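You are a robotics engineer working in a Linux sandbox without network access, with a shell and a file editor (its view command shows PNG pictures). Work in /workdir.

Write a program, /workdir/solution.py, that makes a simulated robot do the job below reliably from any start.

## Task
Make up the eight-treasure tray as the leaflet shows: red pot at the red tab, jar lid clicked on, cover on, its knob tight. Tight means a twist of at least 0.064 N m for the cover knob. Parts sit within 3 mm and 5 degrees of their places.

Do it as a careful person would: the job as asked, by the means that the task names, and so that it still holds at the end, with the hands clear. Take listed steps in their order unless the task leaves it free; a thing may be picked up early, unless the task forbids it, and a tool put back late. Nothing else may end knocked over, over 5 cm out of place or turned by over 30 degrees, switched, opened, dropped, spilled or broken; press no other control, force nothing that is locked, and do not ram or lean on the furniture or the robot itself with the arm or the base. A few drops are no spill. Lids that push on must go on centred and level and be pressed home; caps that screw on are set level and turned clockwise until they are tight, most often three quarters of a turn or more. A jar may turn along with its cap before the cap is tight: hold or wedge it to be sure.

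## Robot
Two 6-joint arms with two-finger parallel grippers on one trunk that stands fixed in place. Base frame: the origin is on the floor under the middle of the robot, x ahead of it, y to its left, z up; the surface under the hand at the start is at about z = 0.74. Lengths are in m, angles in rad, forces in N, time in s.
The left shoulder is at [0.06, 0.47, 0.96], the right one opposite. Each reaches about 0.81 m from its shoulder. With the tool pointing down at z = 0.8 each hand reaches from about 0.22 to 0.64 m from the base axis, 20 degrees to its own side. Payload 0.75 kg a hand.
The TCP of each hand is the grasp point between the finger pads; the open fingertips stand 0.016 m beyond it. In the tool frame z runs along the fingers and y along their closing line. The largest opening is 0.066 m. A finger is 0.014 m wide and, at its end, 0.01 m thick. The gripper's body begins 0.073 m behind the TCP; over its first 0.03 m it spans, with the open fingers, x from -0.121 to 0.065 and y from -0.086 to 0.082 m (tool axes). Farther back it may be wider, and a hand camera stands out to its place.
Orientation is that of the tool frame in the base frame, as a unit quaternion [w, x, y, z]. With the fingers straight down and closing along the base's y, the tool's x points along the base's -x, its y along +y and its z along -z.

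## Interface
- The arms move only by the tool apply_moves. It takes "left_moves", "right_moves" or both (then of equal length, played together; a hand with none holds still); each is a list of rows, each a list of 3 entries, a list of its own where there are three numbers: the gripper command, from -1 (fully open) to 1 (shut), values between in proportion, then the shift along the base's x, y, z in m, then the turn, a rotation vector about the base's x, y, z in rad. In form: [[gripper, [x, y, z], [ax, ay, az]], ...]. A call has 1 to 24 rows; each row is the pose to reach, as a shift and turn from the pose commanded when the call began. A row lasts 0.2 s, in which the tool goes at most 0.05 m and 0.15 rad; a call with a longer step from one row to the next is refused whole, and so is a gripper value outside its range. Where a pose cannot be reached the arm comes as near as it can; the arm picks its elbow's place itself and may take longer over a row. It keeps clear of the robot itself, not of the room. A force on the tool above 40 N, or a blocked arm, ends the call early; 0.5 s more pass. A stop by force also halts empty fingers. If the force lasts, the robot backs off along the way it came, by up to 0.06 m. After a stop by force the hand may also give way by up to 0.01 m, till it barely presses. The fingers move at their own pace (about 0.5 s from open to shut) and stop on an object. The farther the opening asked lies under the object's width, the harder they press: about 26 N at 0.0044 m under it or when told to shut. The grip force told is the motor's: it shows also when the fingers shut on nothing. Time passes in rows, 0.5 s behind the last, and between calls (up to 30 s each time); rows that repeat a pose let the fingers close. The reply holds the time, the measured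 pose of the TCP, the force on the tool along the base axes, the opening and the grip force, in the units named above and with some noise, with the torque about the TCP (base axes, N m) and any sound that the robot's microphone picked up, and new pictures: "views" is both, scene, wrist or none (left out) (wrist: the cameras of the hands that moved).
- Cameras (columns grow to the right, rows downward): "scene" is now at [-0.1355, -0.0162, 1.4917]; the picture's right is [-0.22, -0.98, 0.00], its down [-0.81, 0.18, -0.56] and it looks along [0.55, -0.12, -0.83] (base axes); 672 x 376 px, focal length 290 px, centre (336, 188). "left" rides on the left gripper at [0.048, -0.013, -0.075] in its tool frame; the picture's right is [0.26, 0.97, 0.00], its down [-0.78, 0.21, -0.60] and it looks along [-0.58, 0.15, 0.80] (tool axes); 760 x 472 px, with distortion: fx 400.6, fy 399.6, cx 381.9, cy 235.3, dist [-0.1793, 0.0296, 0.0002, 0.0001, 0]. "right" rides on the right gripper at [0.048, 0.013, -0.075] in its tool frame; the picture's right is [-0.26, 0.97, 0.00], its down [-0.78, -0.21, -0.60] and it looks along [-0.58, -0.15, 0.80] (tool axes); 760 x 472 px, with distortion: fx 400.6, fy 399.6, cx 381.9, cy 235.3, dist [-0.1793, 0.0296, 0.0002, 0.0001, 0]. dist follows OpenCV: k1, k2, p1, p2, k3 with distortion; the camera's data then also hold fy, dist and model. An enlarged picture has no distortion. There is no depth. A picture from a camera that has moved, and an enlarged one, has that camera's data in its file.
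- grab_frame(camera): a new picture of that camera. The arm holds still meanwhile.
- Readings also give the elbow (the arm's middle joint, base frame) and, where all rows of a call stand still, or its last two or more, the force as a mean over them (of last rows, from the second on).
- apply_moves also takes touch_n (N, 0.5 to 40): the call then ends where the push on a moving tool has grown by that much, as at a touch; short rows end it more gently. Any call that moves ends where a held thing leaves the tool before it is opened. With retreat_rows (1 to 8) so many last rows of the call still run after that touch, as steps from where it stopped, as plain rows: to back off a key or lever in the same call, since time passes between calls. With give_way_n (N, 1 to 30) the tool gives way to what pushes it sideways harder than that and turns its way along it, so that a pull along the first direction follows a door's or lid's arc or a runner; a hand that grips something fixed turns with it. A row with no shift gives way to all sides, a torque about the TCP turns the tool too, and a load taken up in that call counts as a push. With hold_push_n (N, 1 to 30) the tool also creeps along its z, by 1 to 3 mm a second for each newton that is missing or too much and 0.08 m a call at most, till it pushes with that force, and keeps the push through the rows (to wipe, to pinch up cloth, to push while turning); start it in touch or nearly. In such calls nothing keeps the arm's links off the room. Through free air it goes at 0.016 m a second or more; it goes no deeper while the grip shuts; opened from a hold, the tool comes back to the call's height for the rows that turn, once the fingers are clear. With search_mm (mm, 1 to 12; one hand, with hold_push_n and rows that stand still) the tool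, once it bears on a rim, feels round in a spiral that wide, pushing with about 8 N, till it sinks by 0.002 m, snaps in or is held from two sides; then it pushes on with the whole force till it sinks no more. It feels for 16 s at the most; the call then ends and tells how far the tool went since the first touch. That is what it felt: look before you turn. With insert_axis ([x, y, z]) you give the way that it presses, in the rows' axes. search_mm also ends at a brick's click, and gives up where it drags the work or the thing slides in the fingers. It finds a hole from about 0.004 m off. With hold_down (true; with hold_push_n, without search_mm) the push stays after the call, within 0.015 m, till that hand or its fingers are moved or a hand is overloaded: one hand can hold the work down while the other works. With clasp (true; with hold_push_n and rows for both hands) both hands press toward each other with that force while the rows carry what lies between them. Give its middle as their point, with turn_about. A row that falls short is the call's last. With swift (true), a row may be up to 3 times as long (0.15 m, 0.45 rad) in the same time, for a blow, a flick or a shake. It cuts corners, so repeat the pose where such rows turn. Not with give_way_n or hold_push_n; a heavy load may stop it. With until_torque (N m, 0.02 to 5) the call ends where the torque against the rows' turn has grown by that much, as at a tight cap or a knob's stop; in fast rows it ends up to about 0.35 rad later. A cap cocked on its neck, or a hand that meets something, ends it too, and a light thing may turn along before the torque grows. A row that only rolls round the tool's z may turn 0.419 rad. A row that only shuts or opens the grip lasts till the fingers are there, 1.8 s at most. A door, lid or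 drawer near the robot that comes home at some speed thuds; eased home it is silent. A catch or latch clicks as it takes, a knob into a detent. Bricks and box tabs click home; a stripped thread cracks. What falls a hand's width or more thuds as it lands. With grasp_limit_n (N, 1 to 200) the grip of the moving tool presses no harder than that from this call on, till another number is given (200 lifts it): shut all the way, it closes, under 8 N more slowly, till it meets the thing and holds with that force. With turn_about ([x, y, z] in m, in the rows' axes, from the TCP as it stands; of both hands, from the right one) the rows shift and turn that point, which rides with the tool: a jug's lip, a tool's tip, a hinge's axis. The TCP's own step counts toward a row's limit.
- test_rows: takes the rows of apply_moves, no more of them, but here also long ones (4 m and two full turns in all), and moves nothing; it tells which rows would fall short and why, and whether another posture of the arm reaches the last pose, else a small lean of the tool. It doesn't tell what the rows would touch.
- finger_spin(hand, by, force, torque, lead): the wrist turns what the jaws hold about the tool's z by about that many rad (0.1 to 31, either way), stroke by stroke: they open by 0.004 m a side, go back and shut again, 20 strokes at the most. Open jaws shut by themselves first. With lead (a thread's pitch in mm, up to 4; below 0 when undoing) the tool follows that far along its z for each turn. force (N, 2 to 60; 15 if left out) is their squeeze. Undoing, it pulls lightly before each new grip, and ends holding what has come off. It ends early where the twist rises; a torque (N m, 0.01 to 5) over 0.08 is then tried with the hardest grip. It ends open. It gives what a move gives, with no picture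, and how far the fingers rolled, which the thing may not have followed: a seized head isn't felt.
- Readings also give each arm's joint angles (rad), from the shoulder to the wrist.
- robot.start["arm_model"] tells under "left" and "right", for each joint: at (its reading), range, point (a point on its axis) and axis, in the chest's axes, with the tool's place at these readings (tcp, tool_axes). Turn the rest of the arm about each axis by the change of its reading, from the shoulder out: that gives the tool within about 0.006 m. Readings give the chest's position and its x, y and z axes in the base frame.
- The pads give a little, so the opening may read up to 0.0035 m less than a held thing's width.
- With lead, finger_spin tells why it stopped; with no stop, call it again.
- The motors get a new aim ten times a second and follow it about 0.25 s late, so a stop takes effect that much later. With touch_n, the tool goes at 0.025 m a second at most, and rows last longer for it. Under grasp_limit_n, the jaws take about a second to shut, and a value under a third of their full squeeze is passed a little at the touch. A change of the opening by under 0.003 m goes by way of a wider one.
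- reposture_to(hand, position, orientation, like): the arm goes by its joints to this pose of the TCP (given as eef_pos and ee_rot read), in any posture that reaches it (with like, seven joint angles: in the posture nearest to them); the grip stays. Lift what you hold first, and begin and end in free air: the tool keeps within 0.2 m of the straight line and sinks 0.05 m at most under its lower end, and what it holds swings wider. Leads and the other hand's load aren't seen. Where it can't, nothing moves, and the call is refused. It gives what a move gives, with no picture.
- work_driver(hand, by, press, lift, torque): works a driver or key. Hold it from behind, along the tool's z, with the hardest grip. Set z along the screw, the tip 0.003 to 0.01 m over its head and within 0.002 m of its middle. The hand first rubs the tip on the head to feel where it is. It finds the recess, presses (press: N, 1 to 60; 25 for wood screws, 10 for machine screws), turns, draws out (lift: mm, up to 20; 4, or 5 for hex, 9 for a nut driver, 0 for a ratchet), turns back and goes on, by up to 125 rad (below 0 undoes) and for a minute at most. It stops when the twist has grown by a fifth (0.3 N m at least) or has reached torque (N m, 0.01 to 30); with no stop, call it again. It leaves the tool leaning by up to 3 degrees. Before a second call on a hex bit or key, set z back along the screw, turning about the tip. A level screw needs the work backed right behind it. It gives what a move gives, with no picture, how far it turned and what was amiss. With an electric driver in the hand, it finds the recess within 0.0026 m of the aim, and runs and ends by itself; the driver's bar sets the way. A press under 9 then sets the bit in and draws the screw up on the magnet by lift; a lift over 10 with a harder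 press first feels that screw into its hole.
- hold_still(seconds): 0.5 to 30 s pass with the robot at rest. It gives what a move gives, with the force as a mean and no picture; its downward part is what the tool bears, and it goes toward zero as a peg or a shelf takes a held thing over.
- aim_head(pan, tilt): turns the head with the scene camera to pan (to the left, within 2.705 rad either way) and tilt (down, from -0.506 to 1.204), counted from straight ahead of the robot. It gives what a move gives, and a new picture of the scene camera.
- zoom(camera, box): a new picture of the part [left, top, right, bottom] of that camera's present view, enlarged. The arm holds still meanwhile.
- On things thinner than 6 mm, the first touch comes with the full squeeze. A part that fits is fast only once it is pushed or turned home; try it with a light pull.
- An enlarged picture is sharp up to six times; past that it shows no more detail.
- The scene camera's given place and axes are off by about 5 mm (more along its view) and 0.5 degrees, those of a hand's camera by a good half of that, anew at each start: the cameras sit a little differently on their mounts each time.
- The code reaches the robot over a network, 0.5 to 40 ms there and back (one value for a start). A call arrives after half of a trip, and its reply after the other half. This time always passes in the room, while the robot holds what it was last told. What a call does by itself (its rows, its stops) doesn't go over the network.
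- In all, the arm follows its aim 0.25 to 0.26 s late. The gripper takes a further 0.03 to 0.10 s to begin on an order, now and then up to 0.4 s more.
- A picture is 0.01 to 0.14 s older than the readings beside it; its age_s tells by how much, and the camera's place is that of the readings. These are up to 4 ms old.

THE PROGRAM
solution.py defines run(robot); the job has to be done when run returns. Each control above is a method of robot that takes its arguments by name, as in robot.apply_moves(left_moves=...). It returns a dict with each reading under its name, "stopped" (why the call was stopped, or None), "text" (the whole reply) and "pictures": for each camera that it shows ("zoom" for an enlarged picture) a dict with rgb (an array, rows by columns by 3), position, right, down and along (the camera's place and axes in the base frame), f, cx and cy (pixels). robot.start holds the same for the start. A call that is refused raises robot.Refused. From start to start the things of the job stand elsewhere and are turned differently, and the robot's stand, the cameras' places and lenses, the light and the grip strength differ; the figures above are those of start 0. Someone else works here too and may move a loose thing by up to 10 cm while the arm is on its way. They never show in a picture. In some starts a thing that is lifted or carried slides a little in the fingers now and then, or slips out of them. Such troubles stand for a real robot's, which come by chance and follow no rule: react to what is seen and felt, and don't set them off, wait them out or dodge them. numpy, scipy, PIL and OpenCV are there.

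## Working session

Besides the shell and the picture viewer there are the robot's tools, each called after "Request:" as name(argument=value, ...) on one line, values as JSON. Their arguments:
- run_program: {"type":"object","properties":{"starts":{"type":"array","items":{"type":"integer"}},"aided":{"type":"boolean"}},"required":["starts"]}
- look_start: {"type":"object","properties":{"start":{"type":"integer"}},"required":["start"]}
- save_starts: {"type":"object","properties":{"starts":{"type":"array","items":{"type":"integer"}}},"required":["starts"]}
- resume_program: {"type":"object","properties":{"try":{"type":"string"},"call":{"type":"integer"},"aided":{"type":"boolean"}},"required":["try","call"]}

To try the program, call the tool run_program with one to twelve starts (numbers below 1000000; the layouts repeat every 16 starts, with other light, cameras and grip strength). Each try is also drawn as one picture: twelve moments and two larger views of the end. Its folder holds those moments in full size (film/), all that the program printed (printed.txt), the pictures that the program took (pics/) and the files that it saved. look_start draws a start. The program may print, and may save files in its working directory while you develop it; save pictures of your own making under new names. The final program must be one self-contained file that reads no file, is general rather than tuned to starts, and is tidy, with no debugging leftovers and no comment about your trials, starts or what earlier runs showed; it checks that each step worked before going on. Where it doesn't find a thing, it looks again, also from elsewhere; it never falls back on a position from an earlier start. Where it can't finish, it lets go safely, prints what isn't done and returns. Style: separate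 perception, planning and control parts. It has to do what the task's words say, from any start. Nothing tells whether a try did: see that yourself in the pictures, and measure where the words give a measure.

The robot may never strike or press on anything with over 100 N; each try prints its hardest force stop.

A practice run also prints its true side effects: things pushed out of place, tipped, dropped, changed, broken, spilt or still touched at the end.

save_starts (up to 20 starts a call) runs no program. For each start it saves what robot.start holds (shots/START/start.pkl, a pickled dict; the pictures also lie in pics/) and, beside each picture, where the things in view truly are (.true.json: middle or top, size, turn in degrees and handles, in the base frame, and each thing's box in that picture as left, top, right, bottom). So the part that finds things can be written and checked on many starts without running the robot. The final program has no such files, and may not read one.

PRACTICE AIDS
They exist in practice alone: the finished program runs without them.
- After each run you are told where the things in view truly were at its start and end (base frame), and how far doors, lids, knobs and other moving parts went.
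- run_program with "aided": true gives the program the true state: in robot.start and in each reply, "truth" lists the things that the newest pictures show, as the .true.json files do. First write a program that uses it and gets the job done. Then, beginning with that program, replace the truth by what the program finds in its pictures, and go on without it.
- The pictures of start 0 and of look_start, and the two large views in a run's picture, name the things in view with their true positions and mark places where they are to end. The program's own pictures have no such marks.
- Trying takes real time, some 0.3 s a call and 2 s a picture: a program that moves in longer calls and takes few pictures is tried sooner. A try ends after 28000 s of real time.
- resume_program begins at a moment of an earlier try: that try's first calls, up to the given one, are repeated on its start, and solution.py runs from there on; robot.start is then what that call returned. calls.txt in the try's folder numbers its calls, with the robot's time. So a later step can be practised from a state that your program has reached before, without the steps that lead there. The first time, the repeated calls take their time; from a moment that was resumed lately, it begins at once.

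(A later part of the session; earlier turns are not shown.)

```bash
cd /workdir && ls && wc -l src/*.py && cat dev/mk.sh && ls runs | tail -30
```

```text
__pycache__
dev
pics
runs
shots
solution.py
src
start0
tmp
   125 src/00_head.py
    67 src/05_chain.py
   113 src/10_shapes.py
    94 src/15_models.py
   337 src/20_vision.py
   132 src/22_things.py
   163 src/24_search.py
    50 src/26_calibration.py
   213 src/28_eyes.py
   355 src/30_planner.py
   142 src/40_arm.py
   308 src/50_skills.py
   141 src/60_job.py
  2240 total
#!/bin/bash
cd /workdir; cat src/*.py "$@" > solution.py; python3 -m py_compile solution.py && echo built
016_start11
017_start11
018_start11
019_start4
020_start101
020_start102
020_start103
020_start104
020_start106
020_start108
020_start109
020_start110
020_start111
020_start97
020_start98
020_start99
021_start17
021_start20
021_start27
021_start31
022_start32
022_start34
022_start37
022_start45
023_start48
023_start50
023_start51
023_start53
023_start55
023_start57
```

```bash
cd /workdir && cat src/00_head.py src/05_chain.py src/10_shapes.py src/15_models.py
```

```text
"""Makes up the eight-treasure tray: jar, lid, eight pots, cover and knob, in the leaflet's order.

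Parts of this file: geometry, models of the things, perception, planning, control and the job itself.
Poses are 4 x 4 matrices in the base frame; lengths are in m and angles in rad.
"""
import collections
import contextlib
import functools
import itertools

import cv2
import numpy as np
from scipy.linalg import block_diag
from scipy.spatial import ConvexHull
from scipy.spatial.transform import Rotation

DEG = np.pi / 180
UP = np.array([0.0, 0.0, 1.0])
DOWN = np.diag([-1.0, 1.0, -1.0])
TABLE_Z = 0.74


class Trouble(Exception):
    """A step cannot be done."""


class Changed(Trouble):
    """Something has been found in a new place, so the plan no longer holds."""


# ======================================================================================================
# Geometry
# ======================================================================================================

def rot_x(angle):
    c, s = np.cos(angle), np.sin(angle)
    return np.array([[1, 0, 0], [0, c, -s], [0, s, c]])


def rot_y(angle):
    c, s = np.cos(angle), np.sin(angle)
    return np.array([[c, 0, s], [0, 1, 0], [-s, 0, c]])


def rot_z(angle):
    c, s = np.cos(angle), np.sin(angle)
    return np.array([[c, -s, 0], [s, c, 0], [0, 0, 1]])


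def rot_of(vector):
    return cv2.Rodrigues(np.asarray(vector, float))[0]


def vector_of(rotation):
    return Rotation.from_matrix(rotation).as_rotvec()


def pose_of(place=(0, 0, 0), rotation=None):
    pose = np.eye(4)
    pose[:3, 3] = place
    if rotation is not None:
        pose[:3, :3] = rotation
    return pose


def inverse(pose):
    return pose_of(-pose[:3, :3].T @ pose[:3, 3], pose[:3, :3].T)


def carry(pose, points):
    """Points of a pose's own frame, in the frame that the pose is given in."""
    return np.asarray(points) @ pose[:3, :3].T + pose[:3, 3]


def shifted(pose, shift):
    return pose_of(shift) @ pose


def raised(pose, height):
    return shifted(pose, height * UP)


def backed(tool, distance):
    """A tool pose drawn back upward, square to the line along which the fingers close."""
    return shifted(tool, distance * unit(UP - tool[2, 1] * tool[:3, 1]))


def turned(pose, angle):
    """A pose turned about the upright through its own origin."""
    return pose_of(pose[:3, 3], rot_z(angle) @ pose[:3, :3])


def standing(place, yaw):
    return pose_of([place[0], place[1], TABLE_Z], rot_z(yaw))


def twisted(pose, twist, pivot):
    """A pose after a shift (twist[:3]) and a turn about a pivot (twist[3:]), both along the base axes."""
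    turn = rot_of(twist[3:])
    return pose_of(pivot + twist[:3] + turn @ (pose[:3, 3] - pivot), turn @ pose[:3, :3])


def twist_between(start, end):
    return np.r_[end[:3, 3] - start[:3, 3], vector_of(end[:3, :3] @ start[:3, :3].T)]


def yaw_of(pose):
    return np.arctan2(pose[1, 0] - pose[0, 1], pose[0, 0] + pose[1, 1])


def tilt_of(pose):
    return np.arccos(np.clip(pose[2, 2], -1, 1))


def wrapped(angle, period=2 * np.pi):
    return (angle + period / 2) % period - period / 2


def unit(vectors):
    return vectors / np.maximum(np.linalg.norm(vectors, axis=-1, keepdims=True), 1e-12)


def length(vector):
    return float(np.linalg.norm(vector))


# ======================================================================================================
# Kinematics
# ======================================================================================================

class Chain:
    """One arm's links. Joints: waist, shoulder, elbow, forearm roll, wrist pitch and wrist roll."""

    UPPER_ARM, ELBOW_SET, FOREARM, HAND = np.hypot(0.3, 0.06), np.arctan2(0.06, 0.3), 0.3, 0.1997
    LONGEST_SPAN = 0.6
    TOOL_AXES = np.array([[0.0, 0, 1], [0, 1, 0], [-1, 0, 0]])
    LOW = np.array([-3.05, -1.81, 0.035, -3.05, 0.0, -3.05])
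    HIGH = np.array([3.05, 1.22, 3.10, 3.05, 2.19, 3.05])
    EASY_LOW, EASY_HIGH = LOW + [0.1, 0.03, 0.5, 0.2, 0.35, 0.15], HIGH - [0.1, 0.03, 0.5, 0.2, 0.22, 0.15]

    def __init__(self, side, start):
        self.shoulder = np.add(start["chest position"], start["arm_model"][side]["point"][1])
        self.senses = np.array([1, 1, 1, 1, 1, 1] if side == "right" else [-1, 1, 1, -1, 1, -1])

    def from_reading(self, angles):
        return self.senses * np.delete(angles, 2)

    def as_reading(self, joints):
        return np.insert(self.senses * joints, 2, 0.0)

    def links(self, joints):
        """A point on each joint's axis, the axes, and the tool's pose."""
        waist = rot_z(joints[0])
        upper = waist @ rot_y(joints[1] + self.ELBOW_SET)
        forearm = waist @ rot_y(joints[1] + joints[2] - np.pi / 2) @ rot_x(joints[3])
        hand = forearm @ rot_y(joints[4]) @ rot_x(joints[5])
        elbow = self.shoulder + self.UPPER_ARM * upper[:, 2]
        wrist = elbow + self.FOREARM * forearm[:, 0]
        return (np.array([self.shoulder, self.shoulder, elbow, wrist, wrist, wrist]),
                np.array([UP, waist[:, 1], waist[:, 1], forearm[:, 0], forearm[:, 1], hand[:, 0]]),
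                pose_of(wrist + self.HAND * hand[:, 0], hand @ self.TOOL_AXES))

    def pose(self, joints):
        return self.links(joints)[2]

    def jacobian(self, joints):
        points, axes, pose = self.links(joints)
        return np.vstack([np.cross(axes, pose[:3, 3] - points).T, axes.T])

    def solve(self, poses):
        """The joints for one tool pose or an array of them; beyond the arm's reach the elbow comes out overstretched."""
        wrist = poses[..., :3, 3] - self.HAND * poses[..., :3, 2] - self.shoulder
        beyond = np.maximum(np.linalg.norm(wrist, axis=-1) - self.LONGEST_SPAN, 0)
        span = np.clip(np.linalg.norm(wrist, axis=-1), 0.05, self.LONGEST_SPAN)
        waist = np.arctan2(wrist[..., 1], wrist[..., 0])
        rise = np.arcsin(unit(wrist)[..., 2])
        corner = [np.arccos(np.clip((a * a + span * span - b * b) / (2 * a * span), -1, 1))
                  for a, b in ((self.UPPER_ARM, self.FOREARM), (self.FOREARM, self.UPPER_ARM))]
        shoulder, pitch = np.pi / 2 - rise - corner[0] - self.ELBOW_SET, corner[1] - rise
        cw, sw, cp, sp = np.cos(waist), np.sin(waist), np.cos(pitch), np.sin(pitch)
        forearm = np.stack([cw * cp, sw * cp, -sp, -sw, cw, 0 * cw, cw * sp, sw * sp, cp], axis=-1)
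        hand = forearm.reshape(*waist.shape, 3, 3) @ poses[..., :3, :3] @ self.TOOL_AXES.T
        elbow = pitch - shoulder + np.pi / 2 - 15 * beyond
        return np.stack([waist, shoulder, elbow, np.arctan2(hand[..., 1, 0], -hand[..., 2, 0]),
                         np.arccos(np.clip(hand[..., 0, 0], -1, 1)), np.arctan2(hand[..., 0, 1], hand[..., 0, 2])], axis=-1)

    def within_reach(self, joints):
        return np.clip(joints, self.LOW + [0, 0, 0.43, 0, 0.2, 0], self.HIGH)

    def leeway(self, joints):
        """How far the joints are from their ends, a stretched elbow and a straight wrist; below 0 they are too near."""
        return np.minimum(joints - self.EASY_LOW, self.EASY_HIGH - joints).min(axis=-1)

# ======================================================================================================
# Models: convex solids, with the edges by which they show in a picture
# ======================================================================================================

def along_edge(start, end, spacing):
    count = max(1, int(length(end - start) / spacing))
    return start + np.outer((np.arange(count) + 0.5) / count, end - start)


class Solid:
    """A convex body. With a paint, its outline is looked for; without one it only hides what is behind it. A glossy
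    face loses its colour when it is seen at a slant of less than `gloss`."""

    def __init__(self, corners, paint=None, shows=None, spacing=0.0025, gloss=0.0):
        hull = ConvexHull(corners)
        self.corners, self.paint, self.gloss = hull.points[hull.vertices], paint, gloss
        self.planes = hull.equations[np.unique(hull.equations.round(6) + 0.0, axis=0, return_index=True)[1]]
        self.centre = (self.corners.min(axis=0) + self.corners.max(axis=0)) / 2
        self.radius = np.linalg.norm(self.corners - self.centre, axis=1).max()
        rows = []
        for face, neighbours in enumerate(hull.neighbors if paint else []):
            for other in neighbours[neighbours > face]:
                normals = hull.equations[[face, other], :3]
                start, end = hull.points[np.intersect1d(hull.simplices[face], hull.simplices[other])]
                if normals[0] @ normals[1] < 0.99999 and (shows is None or shows(start, end)):
                    rows += [[point, unit(end - start), *normals] for point in along_edge(start, end, spacing)]
        self.edges = np.array(rows).reshape(-1, 4, 3)

    def outline(self, eye):
        """Point, direction and inward direction of the edges that bound the solid as seen from an eye."""
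        facing = np.einsum("nkj,nj->nk", self.edges[:, 2:], unit(eye - self.edges[:, 0]))
        edges = self.edges[(facing.min(axis=1) < 0) & (facing.max(axis=1) > self.gloss)]
        return np.stack([edges[:, 0], edges[:, 1], -unit(edges[:, 2] + edges[:, 3])], axis=1)

    def cuts(self, starts, ends, margin=0.0):
        """Which of the straight lines from starts to ends pass through the solid, grown by a margin."""
        ends = np.broadcast_to(ends, starts.shape)
        run = ends - starts
        share = np.clip(np.einsum("nj,nj->n", self.centre - starts, run) / np.einsum("nj,nj->n", run, run), 0, 1)
        near = np.linalg.norm(starts + share[:, None] * run - self.centre, axis=1) < self.radius + abs(margin)
        if near.any():
            height = starts[near] @ self.planes[:, :3].T + self.planes[:, 3] - margin
            slope = run[near] @ self.planes[:, :3].T
            slope[np.abs(slope) < 1e-12] = 1e-12
            crossing = -height / slope
            enter = np.where(slope < 0, crossing, 0).max(axis=1)
            leave = np.where(slope > 0, crossing, 1).min(axis=1)
            near[near] = np.maximum(enter, 0) < np.minimum(leave, 1)
        return near


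class Border:
    """The border of a level face that is lighter than what lies next to it.

    The corners run counterclockwise round the face as seen from above. With `fold`, the face ends at a wall that
    goes down, and the border counts only where that wall is in sight.
    """

    def __init__(self, corners, paint, fold=False, closed=True, spacing=0.0025):
        corners = np.asarray(corners, float)
        pairs = zip(corners, np.roll(corners, -1, axis=0) if closed else corners[1:])
        self.edges = np.array([[point, unit(end - start), np.cross(UP, unit(end - start))]
                               for start, end in pairs for point in along_edge(start, end, spacing)])
        self.paint, self.fold = paint, fold

    def outline(self, eye):
        sight = unit(eye - self.edges[:, 0])
        shown = sight[:, 2] > 0.12
        if self.fold:
            shown &= np.einsum("nj,nj->n", sight, self.edges[:, 2]) < -0.15
        return self.edges[shown]


class Shape:
    """`glass` holds the solids that are in the way of the hand and do not count for the eye."""

    def __init__(self, solids, borders=(), glass=()):
        self.solids, self.borders, self.glass = list(solids), list(borders), list(glass)
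        self.hull = Solid(np.vstack([solid.corners for solid in self.solids]))


def ring(radius, z, count=40):
    angles = np.arange(count) * 2 * np.pi / count
    return np.stack([radius * np.cos(angles), radius * np.sin(angles), np.full(count, z)], axis=1)


def octagon(apothem, z):
    return ring(apothem / np.cos(np.pi / 8), z, 8) @ rot_z(np.pi / 8).T


def turned_body(profile, count=40):
    return np.vstack([ring(radius, z, count) for radius, z in profile])


def box(xs, ys, zs):
    return np.array(list(itertools.product(xs, ys, zs)), float)


def spread_over(corners):
    """Points spread over the outline of corners as seen from above, at z = 0."""
    outline = cv2.convexHull(corners[:, :2].astype(np.float32))[:, 0]
    rim = np.vstack([np.linspace(a, b, 1 + int(length(b - a) / 0.02), endpoint=False)
                     for a, b in zip(outline, np.roll(outline, -1, axis=0))])
    return np.vstack([np.c_[share * rim, np.zeros(len(rim))] for share in (1, 0.6)] + [np.zeros(3)])


def octagon_walls(section, paint, shown_above=-1.0):
    """The eight sides of an octagonal ring with a convex section of (apothem, z) corners."""
    side = np.array([[a, sign * a * np.tan(np.pi / 8), z] for a, z in section for sign in (-1, 1)])
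    return [Solid(side @ rot_z(k * np.pi / 4).T, paint, lambda a, b: length(a - b) > 0.02 and a[2] > shown_above, 0.004)
            for k in range(8)]


# Each thing's origin lies on the table under its middle. A pot's x points to its narrow end, the tray's to its tab.

POT_ORDER = ("red", "teal", "orange", "purple", "yellow", "blue", "pink", "green")  # counterclockwise from the tab
TRAY_FLOOR, TRAY_LEDGE, TRAY_RIDGE, TRAY_LIP = 0.006, 0.020, 0.0198, 0.029
TRAY_TAB = box((0.121, 0.131), (-0.012, 0.012), (0.008,))
POT_RADIUS, POT_TOP = 0.0703, 0.032
JAR_TOP, LID_HEIGHT, LID_SEAT = 0.046, 0.0116, 0.040
COVER_SEAT, COVER_TOP, COVER_DISC, COVER_STUD = 0.0215, 0.0427, 0.044, 0.053
KNOB_PERCH = 0.007  # over the disc, before the thread has taken it
THREAD_LENGTH, THREAD_PITCH = 0.006, 0.001


def pot_shape(paint):
    def wedge(half_length, half_width):
        narrow = half_width - 2 * half_length * np.tan(np.pi / 8)
        return np.array([[half_length, -narrow, POT_TOP], [half_length, narrow, POT_TOP],
                         [-half_length, half_width, POT_TOP], [-half_length, -half_width, POT_TOP]])

    top, window = wedge(0.037, 0.04185), wedge(0.031, 0.03287)
    fin = np.vstack([box((-0.0195, 0.0045), (-0.006, 0.006), (POT_TOP, 0.0487)),
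                     box((-0.0187, 0.0037), (-0.0052, 0.0052), (0.0495,))])
    sills = [Border(window[a] + np.outer(span, window[b] - window[a]), paint, closed=False)
             for a, b, span in ((2, 1, (0.05, 0.85)), (0, 3, (0.15, 0.95)), (3, 2, (0.05, 0.38)), (3, 2, (0.62, 0.95)))]
    return Shape([Solid(np.vstack([top, top * [1, 1, 0]]), paint, gloss=0.25), Solid(fin, paint)], [Border(top, paint, fold=True), *sills])


def tray_shape():
    def ridge(middle):
        return [(middle - 0.0015, TRAY_FLOOR), (middle - 0.0015, TRAY_RIDGE - 0.003), (middle, TRAY_RIDGE),
                (middle + 0.0015, TRAY_RIDGE - 0.003), (middle + 0.0015, TRAY_FLOOR)]

    lip = [(0.1126, TRAY_LEDGE), (0.1126, 0.0266), (0.1114, 0.0286), (0.1088, 0.0286), (0.1085, 0.0283), (0.1085, TRAY_LEDGE)]
    divider = np.array([[x, y, z] for x in (0.0357, 0.1164) for y, z in ridge(0)])
    return Shape([Solid(np.vstack([octagon(0.1175, 0), octagon(0.1175, 0.004)]), "black", lambda a, b: a[2] + b[2] < 0.001, 0.004),
                  *octagon_walls([(a, z) for a in (0.1085, 0.1175) for z in (0.004, TRAY_LEDGE)], "black", TRAY_LEDGE - 0.001),
                  *octagon_walls(lip, "gold", TRAY_LEDGE + 0.001), *octagon_walls(ridge(0.0305), "gold", TRAY_FLOOR + 0.001),
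                  *[Solid(divider @ rot_z((k + 0.5) * np.pi / 4).T, "gold",
                          lambda a, b: length(a - b) > 0.03 and a[2] > TRAY_FLOOR + 0.002, 0.004) for k in range(8)]],
                 glass=[Solid(box((0.1175, 0.136), (-0.019, 0.019), (0, 0.012)))])


def cover_shape():
    metal = [Solid(turned_body([(0.0154, COVER_DISC - 0.002), (0.0154, COVER_DISC)], 32), "gold"),
             Solid(turned_body([(0.002, COVER_DISC), (0.002, COVER_STUD)], 16), "gold", None, 0.001)]
    return Shape([*octagon_walls([(a, z) for a in (0.1125, 0.1164) for z in (COVER_TOP - 0.0006, COVER_TOP)], "trim"),
                  *octagon_walls([(a, z) for a in (0.1161, 0.1166) for z in (0, 0.0038)], "trim"), *metal],
                 glass=[Solid(np.vstack([octagon(0.1166, 0), octagon(0.1166, COVER_TOP)]))])


def jar_shape():
    return Shape([Solid(turned_body([(0.026, 0), (0.028, 0.002), (0.028, 0.0375), (0.027, 0.0385)]), "white"),
                  Solid(turned_body([(0.0238, 0.0385), (0.0238, JAR_TOP)]), "white")],
                 [Border(ring(0.0238, JAR_TOP), "white"), Border(ring(0.0215, JAR_TOP)[::-1], "white")])


def lid_shape():
    return Shape([Solid(turned_body([(0.0283, 0), (0.0283, 0.0096), (0.0277, 0.011), (0.0263, LID_HEIGHT)]), "gold")])


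def knob_shape():
    return Shape([Solid(turned_body([(0.0142, 0.0103), (0.0147, 0.0108), (0.0147, 0.025), (0.0142, 0.0255)], 24), "red", None, 0.0015),
                  Solid(turned_body([(0.0106, 0), (0.0106, 0.0103)], 24), "gold", None, 0.0015)])


# The gripper, in the tool frame. A finger's sections are its spans along x and y, at a z.

WIDEST_GAP = 0.066
PAD = np.array([0.0033, 0.0, 0.0127])
FINGER_SECTIONS = (((-0.0017, 0.0083), (0.0, 0.0017), 0.0167), ((-0.0152, 0.016), (0.0037, 0.0185), -0.022),
                   ((-0.019, 0.0215), (0.004, 0.026), -0.04), ((-0.021, 0.028), (0.005, 0.029), -0.051),
                   ((-0.02, 0.025), (0.007, 0.03), -0.068))
HAND_BLOCKS = (((-0.024, 0.024), (-0.086, 0.086), (-0.098, -0.073)), ((0.03, 0.065), (-0.027, 0.027), (-0.095, -0.073)),
               ((-0.121, -0.03), (-0.025, 0.025), (-0.125, -0.085)), ((-0.03, 0.03), (-0.035, 0.035), (-0.22, -0.11)))
HAND_SOLIDS = [Solid(box(*block)) for block in HAND_BLOCKS]


@functools.lru_cache(None)
def finger_shape(gap):
    """Both fingers at an opening; only their ends are looked for in pictures."""
    sections = [box(xs, ys, (z,)) + [0, gap / 2, 0] for xs, ys, z in FINGER_SECTIONS]
    return Shape(Solid(np.vstack(sections[k:k + 2]) * [1, side, 1], None if k else "black", lambda a, b: max(a[2], b[2]) > 0, 0.001)
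                 for k in range(len(sections) - 1) for side in (1, -1))


@functools.lru_cache(None)
def hand_points(gap):
    """Points spread over the fingers, at an opening, and over the body of the hand."""
    sections = [box(xs, ys, (z,)) + [0, gap / 2, 0] for xs, ys, z in FINGER_SECTIONS]
    finger = np.vstack([np.linspace(a, b, 1 + int(abs(a - b)[0, 2] / 0.012), endpoint=False).reshape(-1, 3)
                        for a, b in zip(sections, sections[1:])])
    blocks = [box(*(np.linspace(low, high, 2 + int((high - low) / step)) for (low, high), step in zip(block, (0.025, 0.025, 0.06))))
              for block in HAND_BLOCKS]
    return np.vstack([finger, finger * [1, -1, 1], *blocks])
```

```bash
cd /workdir && cat src/20_vision.py src/22_things.py
```

```text
# ======================================================================================================
# Perception: pictures, edges and the fit of models to them
# ======================================================================================================

# paint: hue and its tolerance (degrees), least saturation, most saturation
PAINTS = {
    "red": (1, 12, 0.2, 2), "teal": (176, 16, 0.2, 2), "orange": (23, 9, 0.25, 2), "purple": (277, 18, 0.2, 2),
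    "yellow": (48, 9, 0.25, 2), "blue": (224, 16, 0.2, 2), "pink": (336, 14, 0.16, 0.7), "green": (125, 24, 0.2, 2),
    "gold": (43, 13, 0.3, 2), "trim": (40, 18, 0.25, 2),
}
LIKE_PAINTS = {"gold": ("yellow", "orange"), "yellow": ("gold",), "red": ("red", "orange", "pink")}


def ramp(values, low, high):
    return np.clip((values - low) / (high - low), 0, 1)


def white_of(rgb):
    """The colour of the light, from the picture's light and nearly grey parts."""
    pixels = rgb[::3, ::3].reshape(-1, 3).astype(np.float32) + 1
    pixels = pixels[pixels.max(axis=1) < 250]
    white = np.ones(3, np.float32)
    for spread in (0.4, 0.2, 0.1):
        balanced = pixels / white
        level = balanced.mean(axis=1)
        grey = np.ptp(balanced, axis=1) < spread * level
        if grey.sum() < 200:
            break
        grey &= level >= 0.7 * np.percentile(level[grey], 90)
        white = np.median(pixels[grey], axis=0)
    return np.maximum(white, 30)


class Body:
    """Something whose pose is sought. `doubt` is the covariance of the pose (3 shifts and 3 turns along the base axes,
    about the pivot), or None if it is known. A body with a `carrier` moves along with that other body."""

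    def __init__(self, pose, shape=None, doubt=None, pivot=None):
        self.pose, self.shape, self.doubt, self.pivot = pose, shape, doubt, pivot
        self.carrier = self.covariance = None


class View:
    """A picture with its lens; `camera` is the Body of the camera that took it."""

    def __init__(self, picture, camera, white=None):
        self.camera = camera
        self.focal = np.array([picture["f"], picture.get("fy", picture["f"])])
        self.centre = np.array([picture["cx"], picture["cy"]]) - 0.5
        self.dist = picture.get("dist")
        self.white = white_of(picture["rgb"]) if white is None else white
        self.image = cv2.GaussianBlur(picture["rgb"].astype(np.float32) / self.white.astype(np.float32), (0, 0), 0.7)
        self.size = np.array(self.image.shape[1::-1])
        self.hsv = cv2.cvtColor(self.image, cv2.COLOR_RGB2HSV)
        self.blind = np.zeros(self.image.shape[:2], np.uint8)
        self.maps = {}

    @property
    def eye(self):
        return self.camera.pose[:3, 3]

    def project(self, points):
        """Pixels of points; those that the lens cannot show come out far outside the picture."""
        local = (np.asarray(points) - self.eye) @ self.camera.pose[:3, :3]
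        plane = local[..., :2] / np.maximum(local[..., 2:], 1e-4)
        if self.dist is not None:
            k1, k2, p1, p2, k3 = self.dist
            x, y = plane[..., 0], plane[..., 1]
            r2 = np.minimum(x * x + y * y, 2.5)
            gain = 1 + r2 * (k1 + r2 * (k2 + r2 * k3))
            plane = np.stack([x * gain + 2 * p1 * x * y + p2 * (r2 + 2 * x * x),
                              y * gain + 2 * p2 * x * y + p1 * (r2 + 2 * y * y)], axis=-1)
        return plane * self.focal + self.centre

    def ray(self, pixel):
        plane = (np.asarray(pixel, float) - self.centre) / self.focal
        if self.dist is not None:
            plane = cv2.undistortPoints(plane.reshape(1, 1, 2), np.eye(3), np.asarray(self.dist, float)).ravel()
        return self.camera.pose[:3, :3] @ unit(np.r_[plane, 1.0])

    def on_level(self, pixel, z):
        ray = self.ray(pixel)
        return self.eye + ray * (z - self.eye[2]) / min(ray[2], -1e-3)

    def holds(self, pixels, margin=0.0):
        """Which pixels lie in the picture and are not blanked out."""
        columns, rows = np.moveaxis(np.clip(pixels.round(), 0, self.size - 1).astype(int), -1, 0)
        return np.all((pixels >= margin) & (pixels <= self.size - 1 - margin), axis=-1) & (self.blind[rows, columns] == 0)

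    def may_show(self, body):
        pixels = self.project(carry(body.pose, body.shape.hull.corners))
        return np.all(pixels.max(axis=0) > 0) and np.all(pixels.min(axis=0) < self.size)

    def silhouette(self, pose, solids, margin):
        """A mask of what convex solids cover in the picture, grown by a margin in pixels."""
        mask = np.zeros_like(self.blind)
        for solid in solids:
            points = carry(pose, solid.corners)
            points = points[(points - self.eye) @ self.camera.pose[:3, 2] > 0.005]
            if len(points) >= 3:
                outline = cv2.convexHull(np.clip(self.project(points), -2e4, 2e4).round().astype(np.int32))
                cv2.fillConvexPoly(mask, outline, 1)
                cv2.polylines(mask, [outline], True, 1, 2 * margin + 1)
        return mask

    def paint_map(self, paint):
        """How well each pixel matches a paint, from 0 to 1."""
        if paint not in self.maps:
            hue, saturation, value = cv2.split(self.hsv)
            if paint == "black":
                match = ramp(value, 0.62, 0.42) * ramp(saturation * value, 0.2, 0.1)
            elif paint == "white":
                match = ramp(value, 0.45, 0.7) * ramp(saturation, 0.32, 0.18)
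            else:
                middle, tolerance, low, high = PAINTS[paint]
                match = (ramp(np.abs(wrapped(hue - middle, 360)), 1.5 * tolerance, 0.75 * tolerance)
                         * ramp(saturation, low - 0.1, low + 0.1) * ramp(saturation, high + 0.08, high - 0.08)
                         * ramp(value, 0.14, 0.3))
            if paint == "trim":
                blue = self.image[..., 2]
                match = np.maximum(match, ramp(blue / (cv2.morphologyEx(blue, cv2.MORPH_CLOSE, np.ones((11, 11))) + 0.01), 0.88, 0.72))
            self.maps[paint] = match.astype(np.float32)
        return self.maps[paint]


def sampled(image, pixels):
    pixels = pixels.astype(np.float32)
    return cv2.remap(image, pixels[..., 0], pixels[..., 1], cv2.INTER_LINEAR, borderMode=cv2.BORDER_REPLICATE)


class Sighting:
    """The edges of one body that should show in one view, and the places where the picture has such edges."""

    def __init__(self, view, body, others):
        self.view, self.body = view, body
        eye = carry(inverse(body.pose), view.eye)
        parts = [part for part in body.shape.solids + body.shape.borders if part.paint]
        outlines = [part.outline(eye) for part in parts]
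        edges = np.concatenate(outlines)
        paints = np.concatenate([[part.paint] * len(outline) for part, outline in zip(parts, outlines)])
        lighter = np.concatenate([np.full(len(outline), isinstance(part, Border))
                                  for part, outline in zip(parts, outlines)])
        shown = view.holds(view.project(carry(body.pose, edges[:, 0])), 4)
        shown &= np.abs(np.einsum("nj,nj->n", edges[:, 1], unit(eye - edges[:, 0]))) < 0.97
        self.edges, self.paints, self.lighter = edges[shown], paints[shown], lighter[shown]
        if len(self.edges):
            shown = ~self.hidden(eye, others)
            self.edges, self.paints, self.lighter = self.edges[shown], self.paints[shown], self.lighter[shown]
        self.pixels, self.normals = self.in_picture()
        self.offsets = self.strengths = None

    def hidden(self, eye, others):
        """Which edges are hidden, or have the same paint of the same body behind them."""
        points = self.edges[:, 0]
        sight = unit(points - eye)
        across = unit(np.cross(self.edges[:, 1], sight))
        beside = points - 0.0008 * across * np.sign(np.einsum("nj,nj->n", across, self.edges[:, 2]))[:, None]
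        hidden = np.zeros(len(points), bool)
        for solid in self.body.shape.solids:
            hidden |= solid.cuts(points, eye, -0.0002)
            alike = (self.paints == solid.paint) & ~self.lighter
            if alike.any():
                hidden[alike] |= solid.cuts(beside[alike] + 0.3 * sight[alike], eye, -0.0001)
        for other in others:
            if other is not self.body:
                into = inverse(other.pose) @ self.body.pose
                starts, end = carry(into, points - 0.002 * sight), carry(into, eye)
                if other.shape.hull.cuts(starts, end, 0.0005).any():
                    for solid in other.shape.solids:
                        hidden |= solid.cuts(starts, end, 0.0005)
        return hidden

    def in_picture(self):
        """The edges' pixels and their outward normals in the picture."""
        point, direction, inward = self.edges.transpose(1, 0, 2)
        pixels, ahead, inside = self.view.project(
            carry(self.body.pose, np.stack([point, point + 1e-4 * direction, point + 1e-4 * inward])))
        normals = unit((ahead - pixels)[:, ::-1] * [1, -1])
        return pixels, normals * np.where(np.einsum("nj,nj->n", normals, inside - pixels) > 0, -1, 1)[:, None]

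    def contrast(self, shifts, reach):
        """For each shift of the whole outline in the picture: how much better its inside matches than its outside."""
        total = np.zeros(len(shifts))
        for paint in set(self.paints):
            chosen = np.flatnonzero(self.paints == paint)
            chosen, count = chosen[::1 + len(chosen) // 200], len(chosen)
            pixels, step = self.pixels[chosen] + shifts[:, None], reach * self.normals[chosen]
            match, value = self.view.paint_map(paint), self.view.hsv[..., 2]
            inside, outside = sampled(match, pixels - step), sampled(match, pixels + step)
            lighter = inside * np.clip(4 * (sampled(value, pixels - step) - sampled(value, pixels + step)), -1, 1)
            total += count * np.where(self.lighter[chosen], 0.6 * lighter, inside - outside).mean(axis=1)
        return total

    def search(self, reach):
        """Finds, across each edge and within a reach in pixels, the three best matching steps in the picture."""
        steps = np.arange(-reach - 2.5, reach + 2.75, 0.5)
        line = self.pixels[:, None] + steps[None, :, None] * self.normals[:, None]
        sideways = self.normals[:, None, ::-1] * [1, -1]
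        colours = sum(sampled(self.view.image, line + k * sideways) for k in (-1.2, 0, 1.2)) / 3
        match = np.zeros(line.shape[:2], np.float32)
        for paint in set(self.paints):
            match[self.paints == paint] = sampled(self.view.paint_map(paint), line[self.paints == paint])
        change = colours[:, 2:-6] - colours[:, 6:-2]
        slope = np.linalg.norm(colours[:, 3:-5] - colours[:, 5:-3], axis=2)
        inside, outside = np.maximum(match[:, :-8], match[:, 1:-7]), match[:, 8:]
        size = np.linalg.norm(change, axis=2)
        quality = inside * np.where(self.lighter[:, None], ramp(change.max(axis=2), 0.015, 0.08)
                                    * (change.max(axis=2) > -change.min(axis=2)),
                                    ramp(size, 0.03, 0.16) * (1 - 0.8 * ramp(outside, 0.4, 0.9)))
        left, middle, right = slope[:, :-2], slope[:, 1:-1], slope[:, 2:]
        quality = quality[:, 1:-1] * ((middle >= left) & (middle > right))
        quality *= ramp(middle / ((middle * (quality > 0.3)).max(axis=1, keepdims=True) + 1e-9), 0.15, 0.5)
        places = steps[5:-5] + 0.25 * np.clip((left - right) / np.minimum(left - 2 * middle + right, -1e-9), -1, 1)
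        best = np.argsort(-quality, axis=1)[:, :3]
        self.offsets, self.strengths = np.take_along_axis(places, best, 1), np.take_along_axis(quality, best, 1)

    def misses(self, scale):
        """Each edge's distance in pixels to the step that suits it best, and the weight which that step gets."""
        points = carry(self.body.pose, self.edges[:, 0])
        moved = np.einsum("nj,nj->n", self.view.project(points) - self.pixels, self.normals)
        misses = self.offsets - moved[:, None]
        weights = self.strengths / (1 + (misses / scale) ** 2) ** 2
        best = weights.argmax(axis=1)[:, None]
        return np.take_along_axis(misses, best, 1)[:, 0], np.take_along_axis(weights, best, 1)[:, 0]

    def gradients(self):
        """The edges' points, and how their pixels move along the normals when the points move."""
        points = carry(self.body.pose, self.edges[:, 0])
        moved = self.view.project(points + 1e-5 * np.eye(3)[:, None]) - self.view.project(points)
        return points, np.einsum("knj,nj->nk", moved, self.normals) / 1e-5

    def found(self):
        """How many of the edges have a step right where they should be."""
        misses, weights = self.misses(2.0)
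        return int(np.sum((np.abs(misses) < 1.3) & (weights > 0.15)))


class Fit:
    """Moves bodies and cameras, as far as their doubt allows, until the bodies' edges lie on the pictures' edges."""

    PIXEL_NOISE, FEWEST_EDGES = 1.5, 20

    def __init__(self, views, sought, others=(), ignored=(), fixed_cameras=False):
        self.views, self.sought, self.ignored = list(views), list(sought), ignored
        self.others = self.sought + [body for body in others if body not in self.sought]
        cameras = [] if fixed_cameras else {id(view.camera): view.camera for view in self.views}.values()
        self.free = [body for body in (*cameras, *self.sought) if body.doubt is not None]
        self.origins = [body.pose for body in self.free]
        self.pivots = [self.pivot_of(body) for body in self.free]
        self.twists = np.zeros((len(self.free), 6))
        self.sightings = []

    @staticmethod
    def pivot_of(body):
        return body.pose[:3, 3] if body.pivot is None else body.pivot

    def sight(self):
        self.sightings = [Sighting(view, body, self.others) for view in self.views for body in self.sought
                          if body not in self.ignored and view.may_show(body)]
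        self.sightings = [sighting for sighting in self.sightings if len(sighting.edges) >= 4]

    def solve(self, equations):
        """One Gauss-Newton step on (sighting, misses, weights) triples."""
        size = 6 * len(self.free)
        if not size:
            return
        normal = block_diag(*[np.linalg.inv(body.doubt) for body in self.free])
        pull = -normal @ self.twists.ravel()
        for sighting, misses, weights in equations:
            points, gradients = sighting.gradients()
            jacobian = np.zeros((len(points), size))
            for body, sign in ((sighting.body, 1), (sighting.body.carrier, 1), (sighting.view.camera, -1)):
                if body in self.free:
                    k = self.free.index(body)
                    arms = points - self.pivots[k] - self.twists[k, :3]
                    jacobian[:, 6 * k:6 * k + 6] += sign * np.hstack([gradients, np.cross(arms, gradients)])
            weighted = jacobian.T * weights / self.PIXEL_NOISE ** 2
            normal += weighted @ jacobian
            pull += weighted @ misses
        covariance = np.linalg.inv(normal)
        self.start_from(self.twists + (covariance @ pull).reshape(-1, 6))
        for k, body in enumerate(self.free):
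            body.covariance = covariance[6 * k:6 * k + 6, 6 * k:6 * k + 6]

    def start_from(self, twists):
        """Moves each free body by a twist from where it was at first."""
        self.twists = twists
        for k, body in enumerate(self.free):
            body.pose = twisted(self.origins[k], twists[k], self.pivots[k])
            if body.carrier in self.free:
                j = self.free.index(body.carrier)
                body.pose = twisted(body.pose, twists[j], self.pivots[j])
        return self

    def slide(self, groups, reach, step=None):
        """Coarse start: for each (view, bodies) group, finds the shift in the picture, of up to `reach` pixels, that
        suits the bodies' outlines best, and moves what is free by that much."""
        self.sight()
        equations = []
        for view, bodies in groups:
            sightings = [s for s in self.sightings if s.view is view and s.body in bodies]
            count = sum(len(sighting.edges) for sighting in sightings)
            if count < self.FEWEST_EDGES:
                continue
            best = np.zeros(2)
            for span, pace in ((reach, step or max(2.0, reach / 16)), (4.0, 1.0)):
                shifts = best + np.mgrid[-span:span + 0.1:pace, -span:span + 0.1:pace].reshape(2, -1).T
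                scores = sum(sighting.contrast(shifts, 1.5 + pace / 2) for sighting in sightings)
                best = shifts[np.argmax(scores * (1 - 0.25 * np.linalg.norm(shifts, axis=1) / reach))]
            if scores.max() > 0.08 * count:
                equations += [(s, s.normals @ best, np.full(len(s.edges), 0.2)) for s in sightings]
        if equations:
            self.solve(equations)
        return self

    def refine(self, reaches=(9, 5, 3)):
        for reach in reaches:
            self.sight()
            for sighting in self.sightings:
                sighting.search(reach)
            for scale in (0.9, 0.6, 0.45, 0.35):
                self.solve([(s, *s.misses(scale * reach)) for s in self.sightings])
        return self

    def undo(self):
        for body, origin in zip(self.free, self.origins):
            body.pose = origin

    def expected(self, *bodies):
        """How many of the bodies' edges should show."""
        return sum(len(sighting.edges) for sighting in self.sightings if sighting.body in bodies)

    def support(self, *bodies):
        """How many of the bodies' edges were found, and which share of those that should show."""
        found = sum(sighting.found() for sighting in self.sightings if sighting.body in bodies)
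        return found, found / max(1, self.expected(*bodies))

# ======================================================================================================
# The things of the job
# ======================================================================================================

def level_doubt(shift, turn):
    return np.diag([shift, shift, 1e-5, 1e-5, 1e-5, turn]) ** 2


def free_doubt(shift, turn):
    return np.diag([shift] * 3 + [turn] * 3) ** 2


def doubt_along(shift):
    return np.outer(np.r_[shift, 0, 0, 0], np.r_[shift, 0, 0, 0])


RESTING, SOUGHT = level_doubt(0.001, 1 * DEG), level_doubt(0.008, 6 * DEG)
SEATED, UNSETTLED = level_doubt(0.0003, 0.3 * DEG), free_doubt(0.0025, 2 * DEG)
ASKEW = free_doubt(0.006, 6 * DEG)


def held_doubt(tool):
    """Between the fingers a thing slides and swivels more easily than it gives way along their closing line."""
    axes = block_diag(tool[:3, :3], tool[:3, :3])
    return axes @ np.diag([0.003, 0.001, 0.003, 0.5 * DEG, 1.5 * DEG, 0.7 * DEG]) ** 2 @ axes.T


class Handle:
    """Where a thing is gripped: above `place`, whose z is the lowest that the fingertips may come, with the fingers
    closing across one of the `widths`, which are spread evenly round the thing, starting along its y. The open fingers
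    leave `play` on either side."""

    def __init__(self, place, widths, play):
        self.place, self.widths, self.play = np.array(place, float), widths, play
        self.widest_gap = self.gap_for(max(widths))

    def gap_for(self, width):
        return min(WIDEST_GAP, width + 2 * self.play)


class Thing(Body):
    """`period` is the turn after which it looks the same (0: round), and `blot` the paint, width and height of the
    patch of colour by which it is first found. `depth` is how far it sinks into or over something at its place.

    For a fall: `sides` are the azimuths of the sides on which it can lie, and `deck` is the height at which other things
    lie on it. Each of its `pinches` is a width and a frame whose y runs across that width.
    """

    def __init__(self, name, shape, period, blot, handle, depth=0.0, sides=(), deck=0.02, pinches=()):
        super().__init__(None, shape, RESTING)
        self.name, self.period, self.blot, self.handle, self.depth, self.deck = name, period, blot, handle, depth, deck
        self.height, self.placed = shape.hull.corners[:, 2].max(), False
        self.upright = pose_of(handle.place * [-1, -1, 0])
        self.lying = [self.resting(rot_y(np.pi / 2) @ rot_z(-side * DEG)) for side in sides]
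        self.pinches = [(width, pose_of(handle.place + 0.006 * UP, rot_z(2 * np.pi * k / len(handle.widths))))
                        for k, width in enumerate(handle.widths)] + list(pinches)

    def resting(self, rotation):
        """Its pose when it rests, turned so, with its middle over the origin."""
        corners = self.shape.hull.corners @ rotation.T
        return pose_of(-np.r_[corners.mean(axis=0)[:2], corners[:, 2].min()], rotation)

    @property
    def askew(self):
        """Whether it lies anywhere but upright on the table or in its place."""
        return not self.placed and (tilt_of(self.pose) > 3 * DEG or self.pose[2, 3] > TABLE_Z + 0.003)

    def corners(self):
        return carry(self.pose, self.shape.hull.corners)


class Kit:
    """The things of the job, and their places in the tray as the leaflet shows them."""

    def __init__(self):
        self.tray = Thing("tray", tray_shape(), np.pi / 4, ("black", 0.22, 0.015), Handle((0, 0.1125, 0.014), [0.009] * 2, 0.008))
        base_to_top = [(POT_TOP, pose_of([x, y, POT_TOP / 2], rot_x(sign * np.pi / 2)))
                       for x, y in ((0.022, 0), (-0.023, 0.024), (-0.023, -0.024)) for sign in (1, -1)]
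        self.pots = [Thing(f"{paint} pot", pot_shape(paint), 2 * np.pi, (paint, 0.07, 0.022),
                           Handle((-0.0075, 0, 0.036), [0.012, 0.024] * 2, 0.008), TRAY_LIP - TRAY_FLOOR,
                           sides=(67.5, -67.5, 180), pinches=base_to_top) for paint in POT_ORDER]
        self.jar = Thing("seed jar", jar_shape(), 0, ("red", 0.034, 0.040), Handle((0, 0, 0.022), [0.056] * 24, 0.006),
                         TRAY_RIDGE - TRAY_FLOOR, sides=(0,))
        self.lid = Thing("jar lid", lid_shape(), 0, ("gold", 0.056, 0.008), Handle((0, 0, 0.0015), [0.057] * 24, 0.006),
                         JAR_TOP - LID_SEAT)
        self.cover = Thing("cover", cover_shape(), np.pi / 4, ("gold", 0.028, COVER_DISC),
                           Handle((0, 0, COVER_DISC + 0.0005), [0.004] * 24, 0.008), 0.018, deck=COVER_TOP)
        self.knob = Thing("cover knob", knob_shape(), 0, ("red", 0.03, 0.02), Handle((0, 0, 0.011), [0.029] * 24, 0.007),
                          COVER_STUD - COVER_DISC - KNOB_PERCH, sides=(0,))
        self.things = [self.tray, *self.pots, self.cover, self.jar, self.lid, self.knob]
        self.sequence = [self.jar, self.lid, *self.pots, self.cover, self.knob]

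    def found(self):
        return [thing for thing in self.things if thing.pose is not None]

    def contents(self, thing):
        return [content for content in self.sequence if content.placed and thing is self.tray]

    def mirroring(self):
        """What mirrors its neighbours in the tray too much to be told from them."""
        return [thing for thing in (self.jar, self.lid) if thing.placed]

    def put(self, thing, pose):
        """Takes note of a thing's new pose; what is in the tray goes along with it."""
        for content in self.contents(thing):
            content.pose = pose @ inverse(thing.pose) @ content.pose
        thing.pose = pose

    def place_of(self, thing):
        if thing in self.pots:
            compartment = turned(self.tray.pose, self.pots.index(thing) * np.pi / 4)
            return compartment @ pose_of([POT_RADIUS, 0, TRAY_FLOOR], rot_z(np.pi))
        base, height = {self.jar: (self.tray, TRAY_FLOOR), self.lid: (self.jar, LID_SEAT),
                        self.cover: (self.tray, COVER_SEAT), self.knob: (self.cover, COVER_DISC + KNOB_PERCH)}[thing]
        under = base.pose if base is self.tray or base.placed else self.place_of(base)
        return pose_of(carry(under, height * UP), self.tray.pose[:3, :3])

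    def sits(self, thing):
        """Whether a thing is in its place. Until it is pressed home the lid may lean a little."""
        offset = inverse(self.place_of(thing)) @ thing.pose
        lowest = -0.003 - THREAD_LENGTH * (thing is self.knob)
        return (length(offset[:2, 3]) < 0.003 and lowest < offset[2, 3] < 0.003 and tilt_of(offset) < (8 if thing is self.lid else 4) * DEG
                and (not thing.period or abs(wrapped(yaw_of(offset), thing.period)) < 4 * DEG))

    def seat(self, thing):
        """Takes note that a thing is in its place, and so level and at a known height; only the knob's may differ."""
        height = thing.pose[2, 3] if thing is self.knob else self.place_of(thing)[2, 3]
        thing.pose, thing.placed = pose_of([*thing.pose[:2, 3], height], rot_z(yaw_of(thing.pose))), True

    def knob_travel(self):
        return self.place_of(self.knob)[2, 3] - self.knob.pose[2, 3]
```

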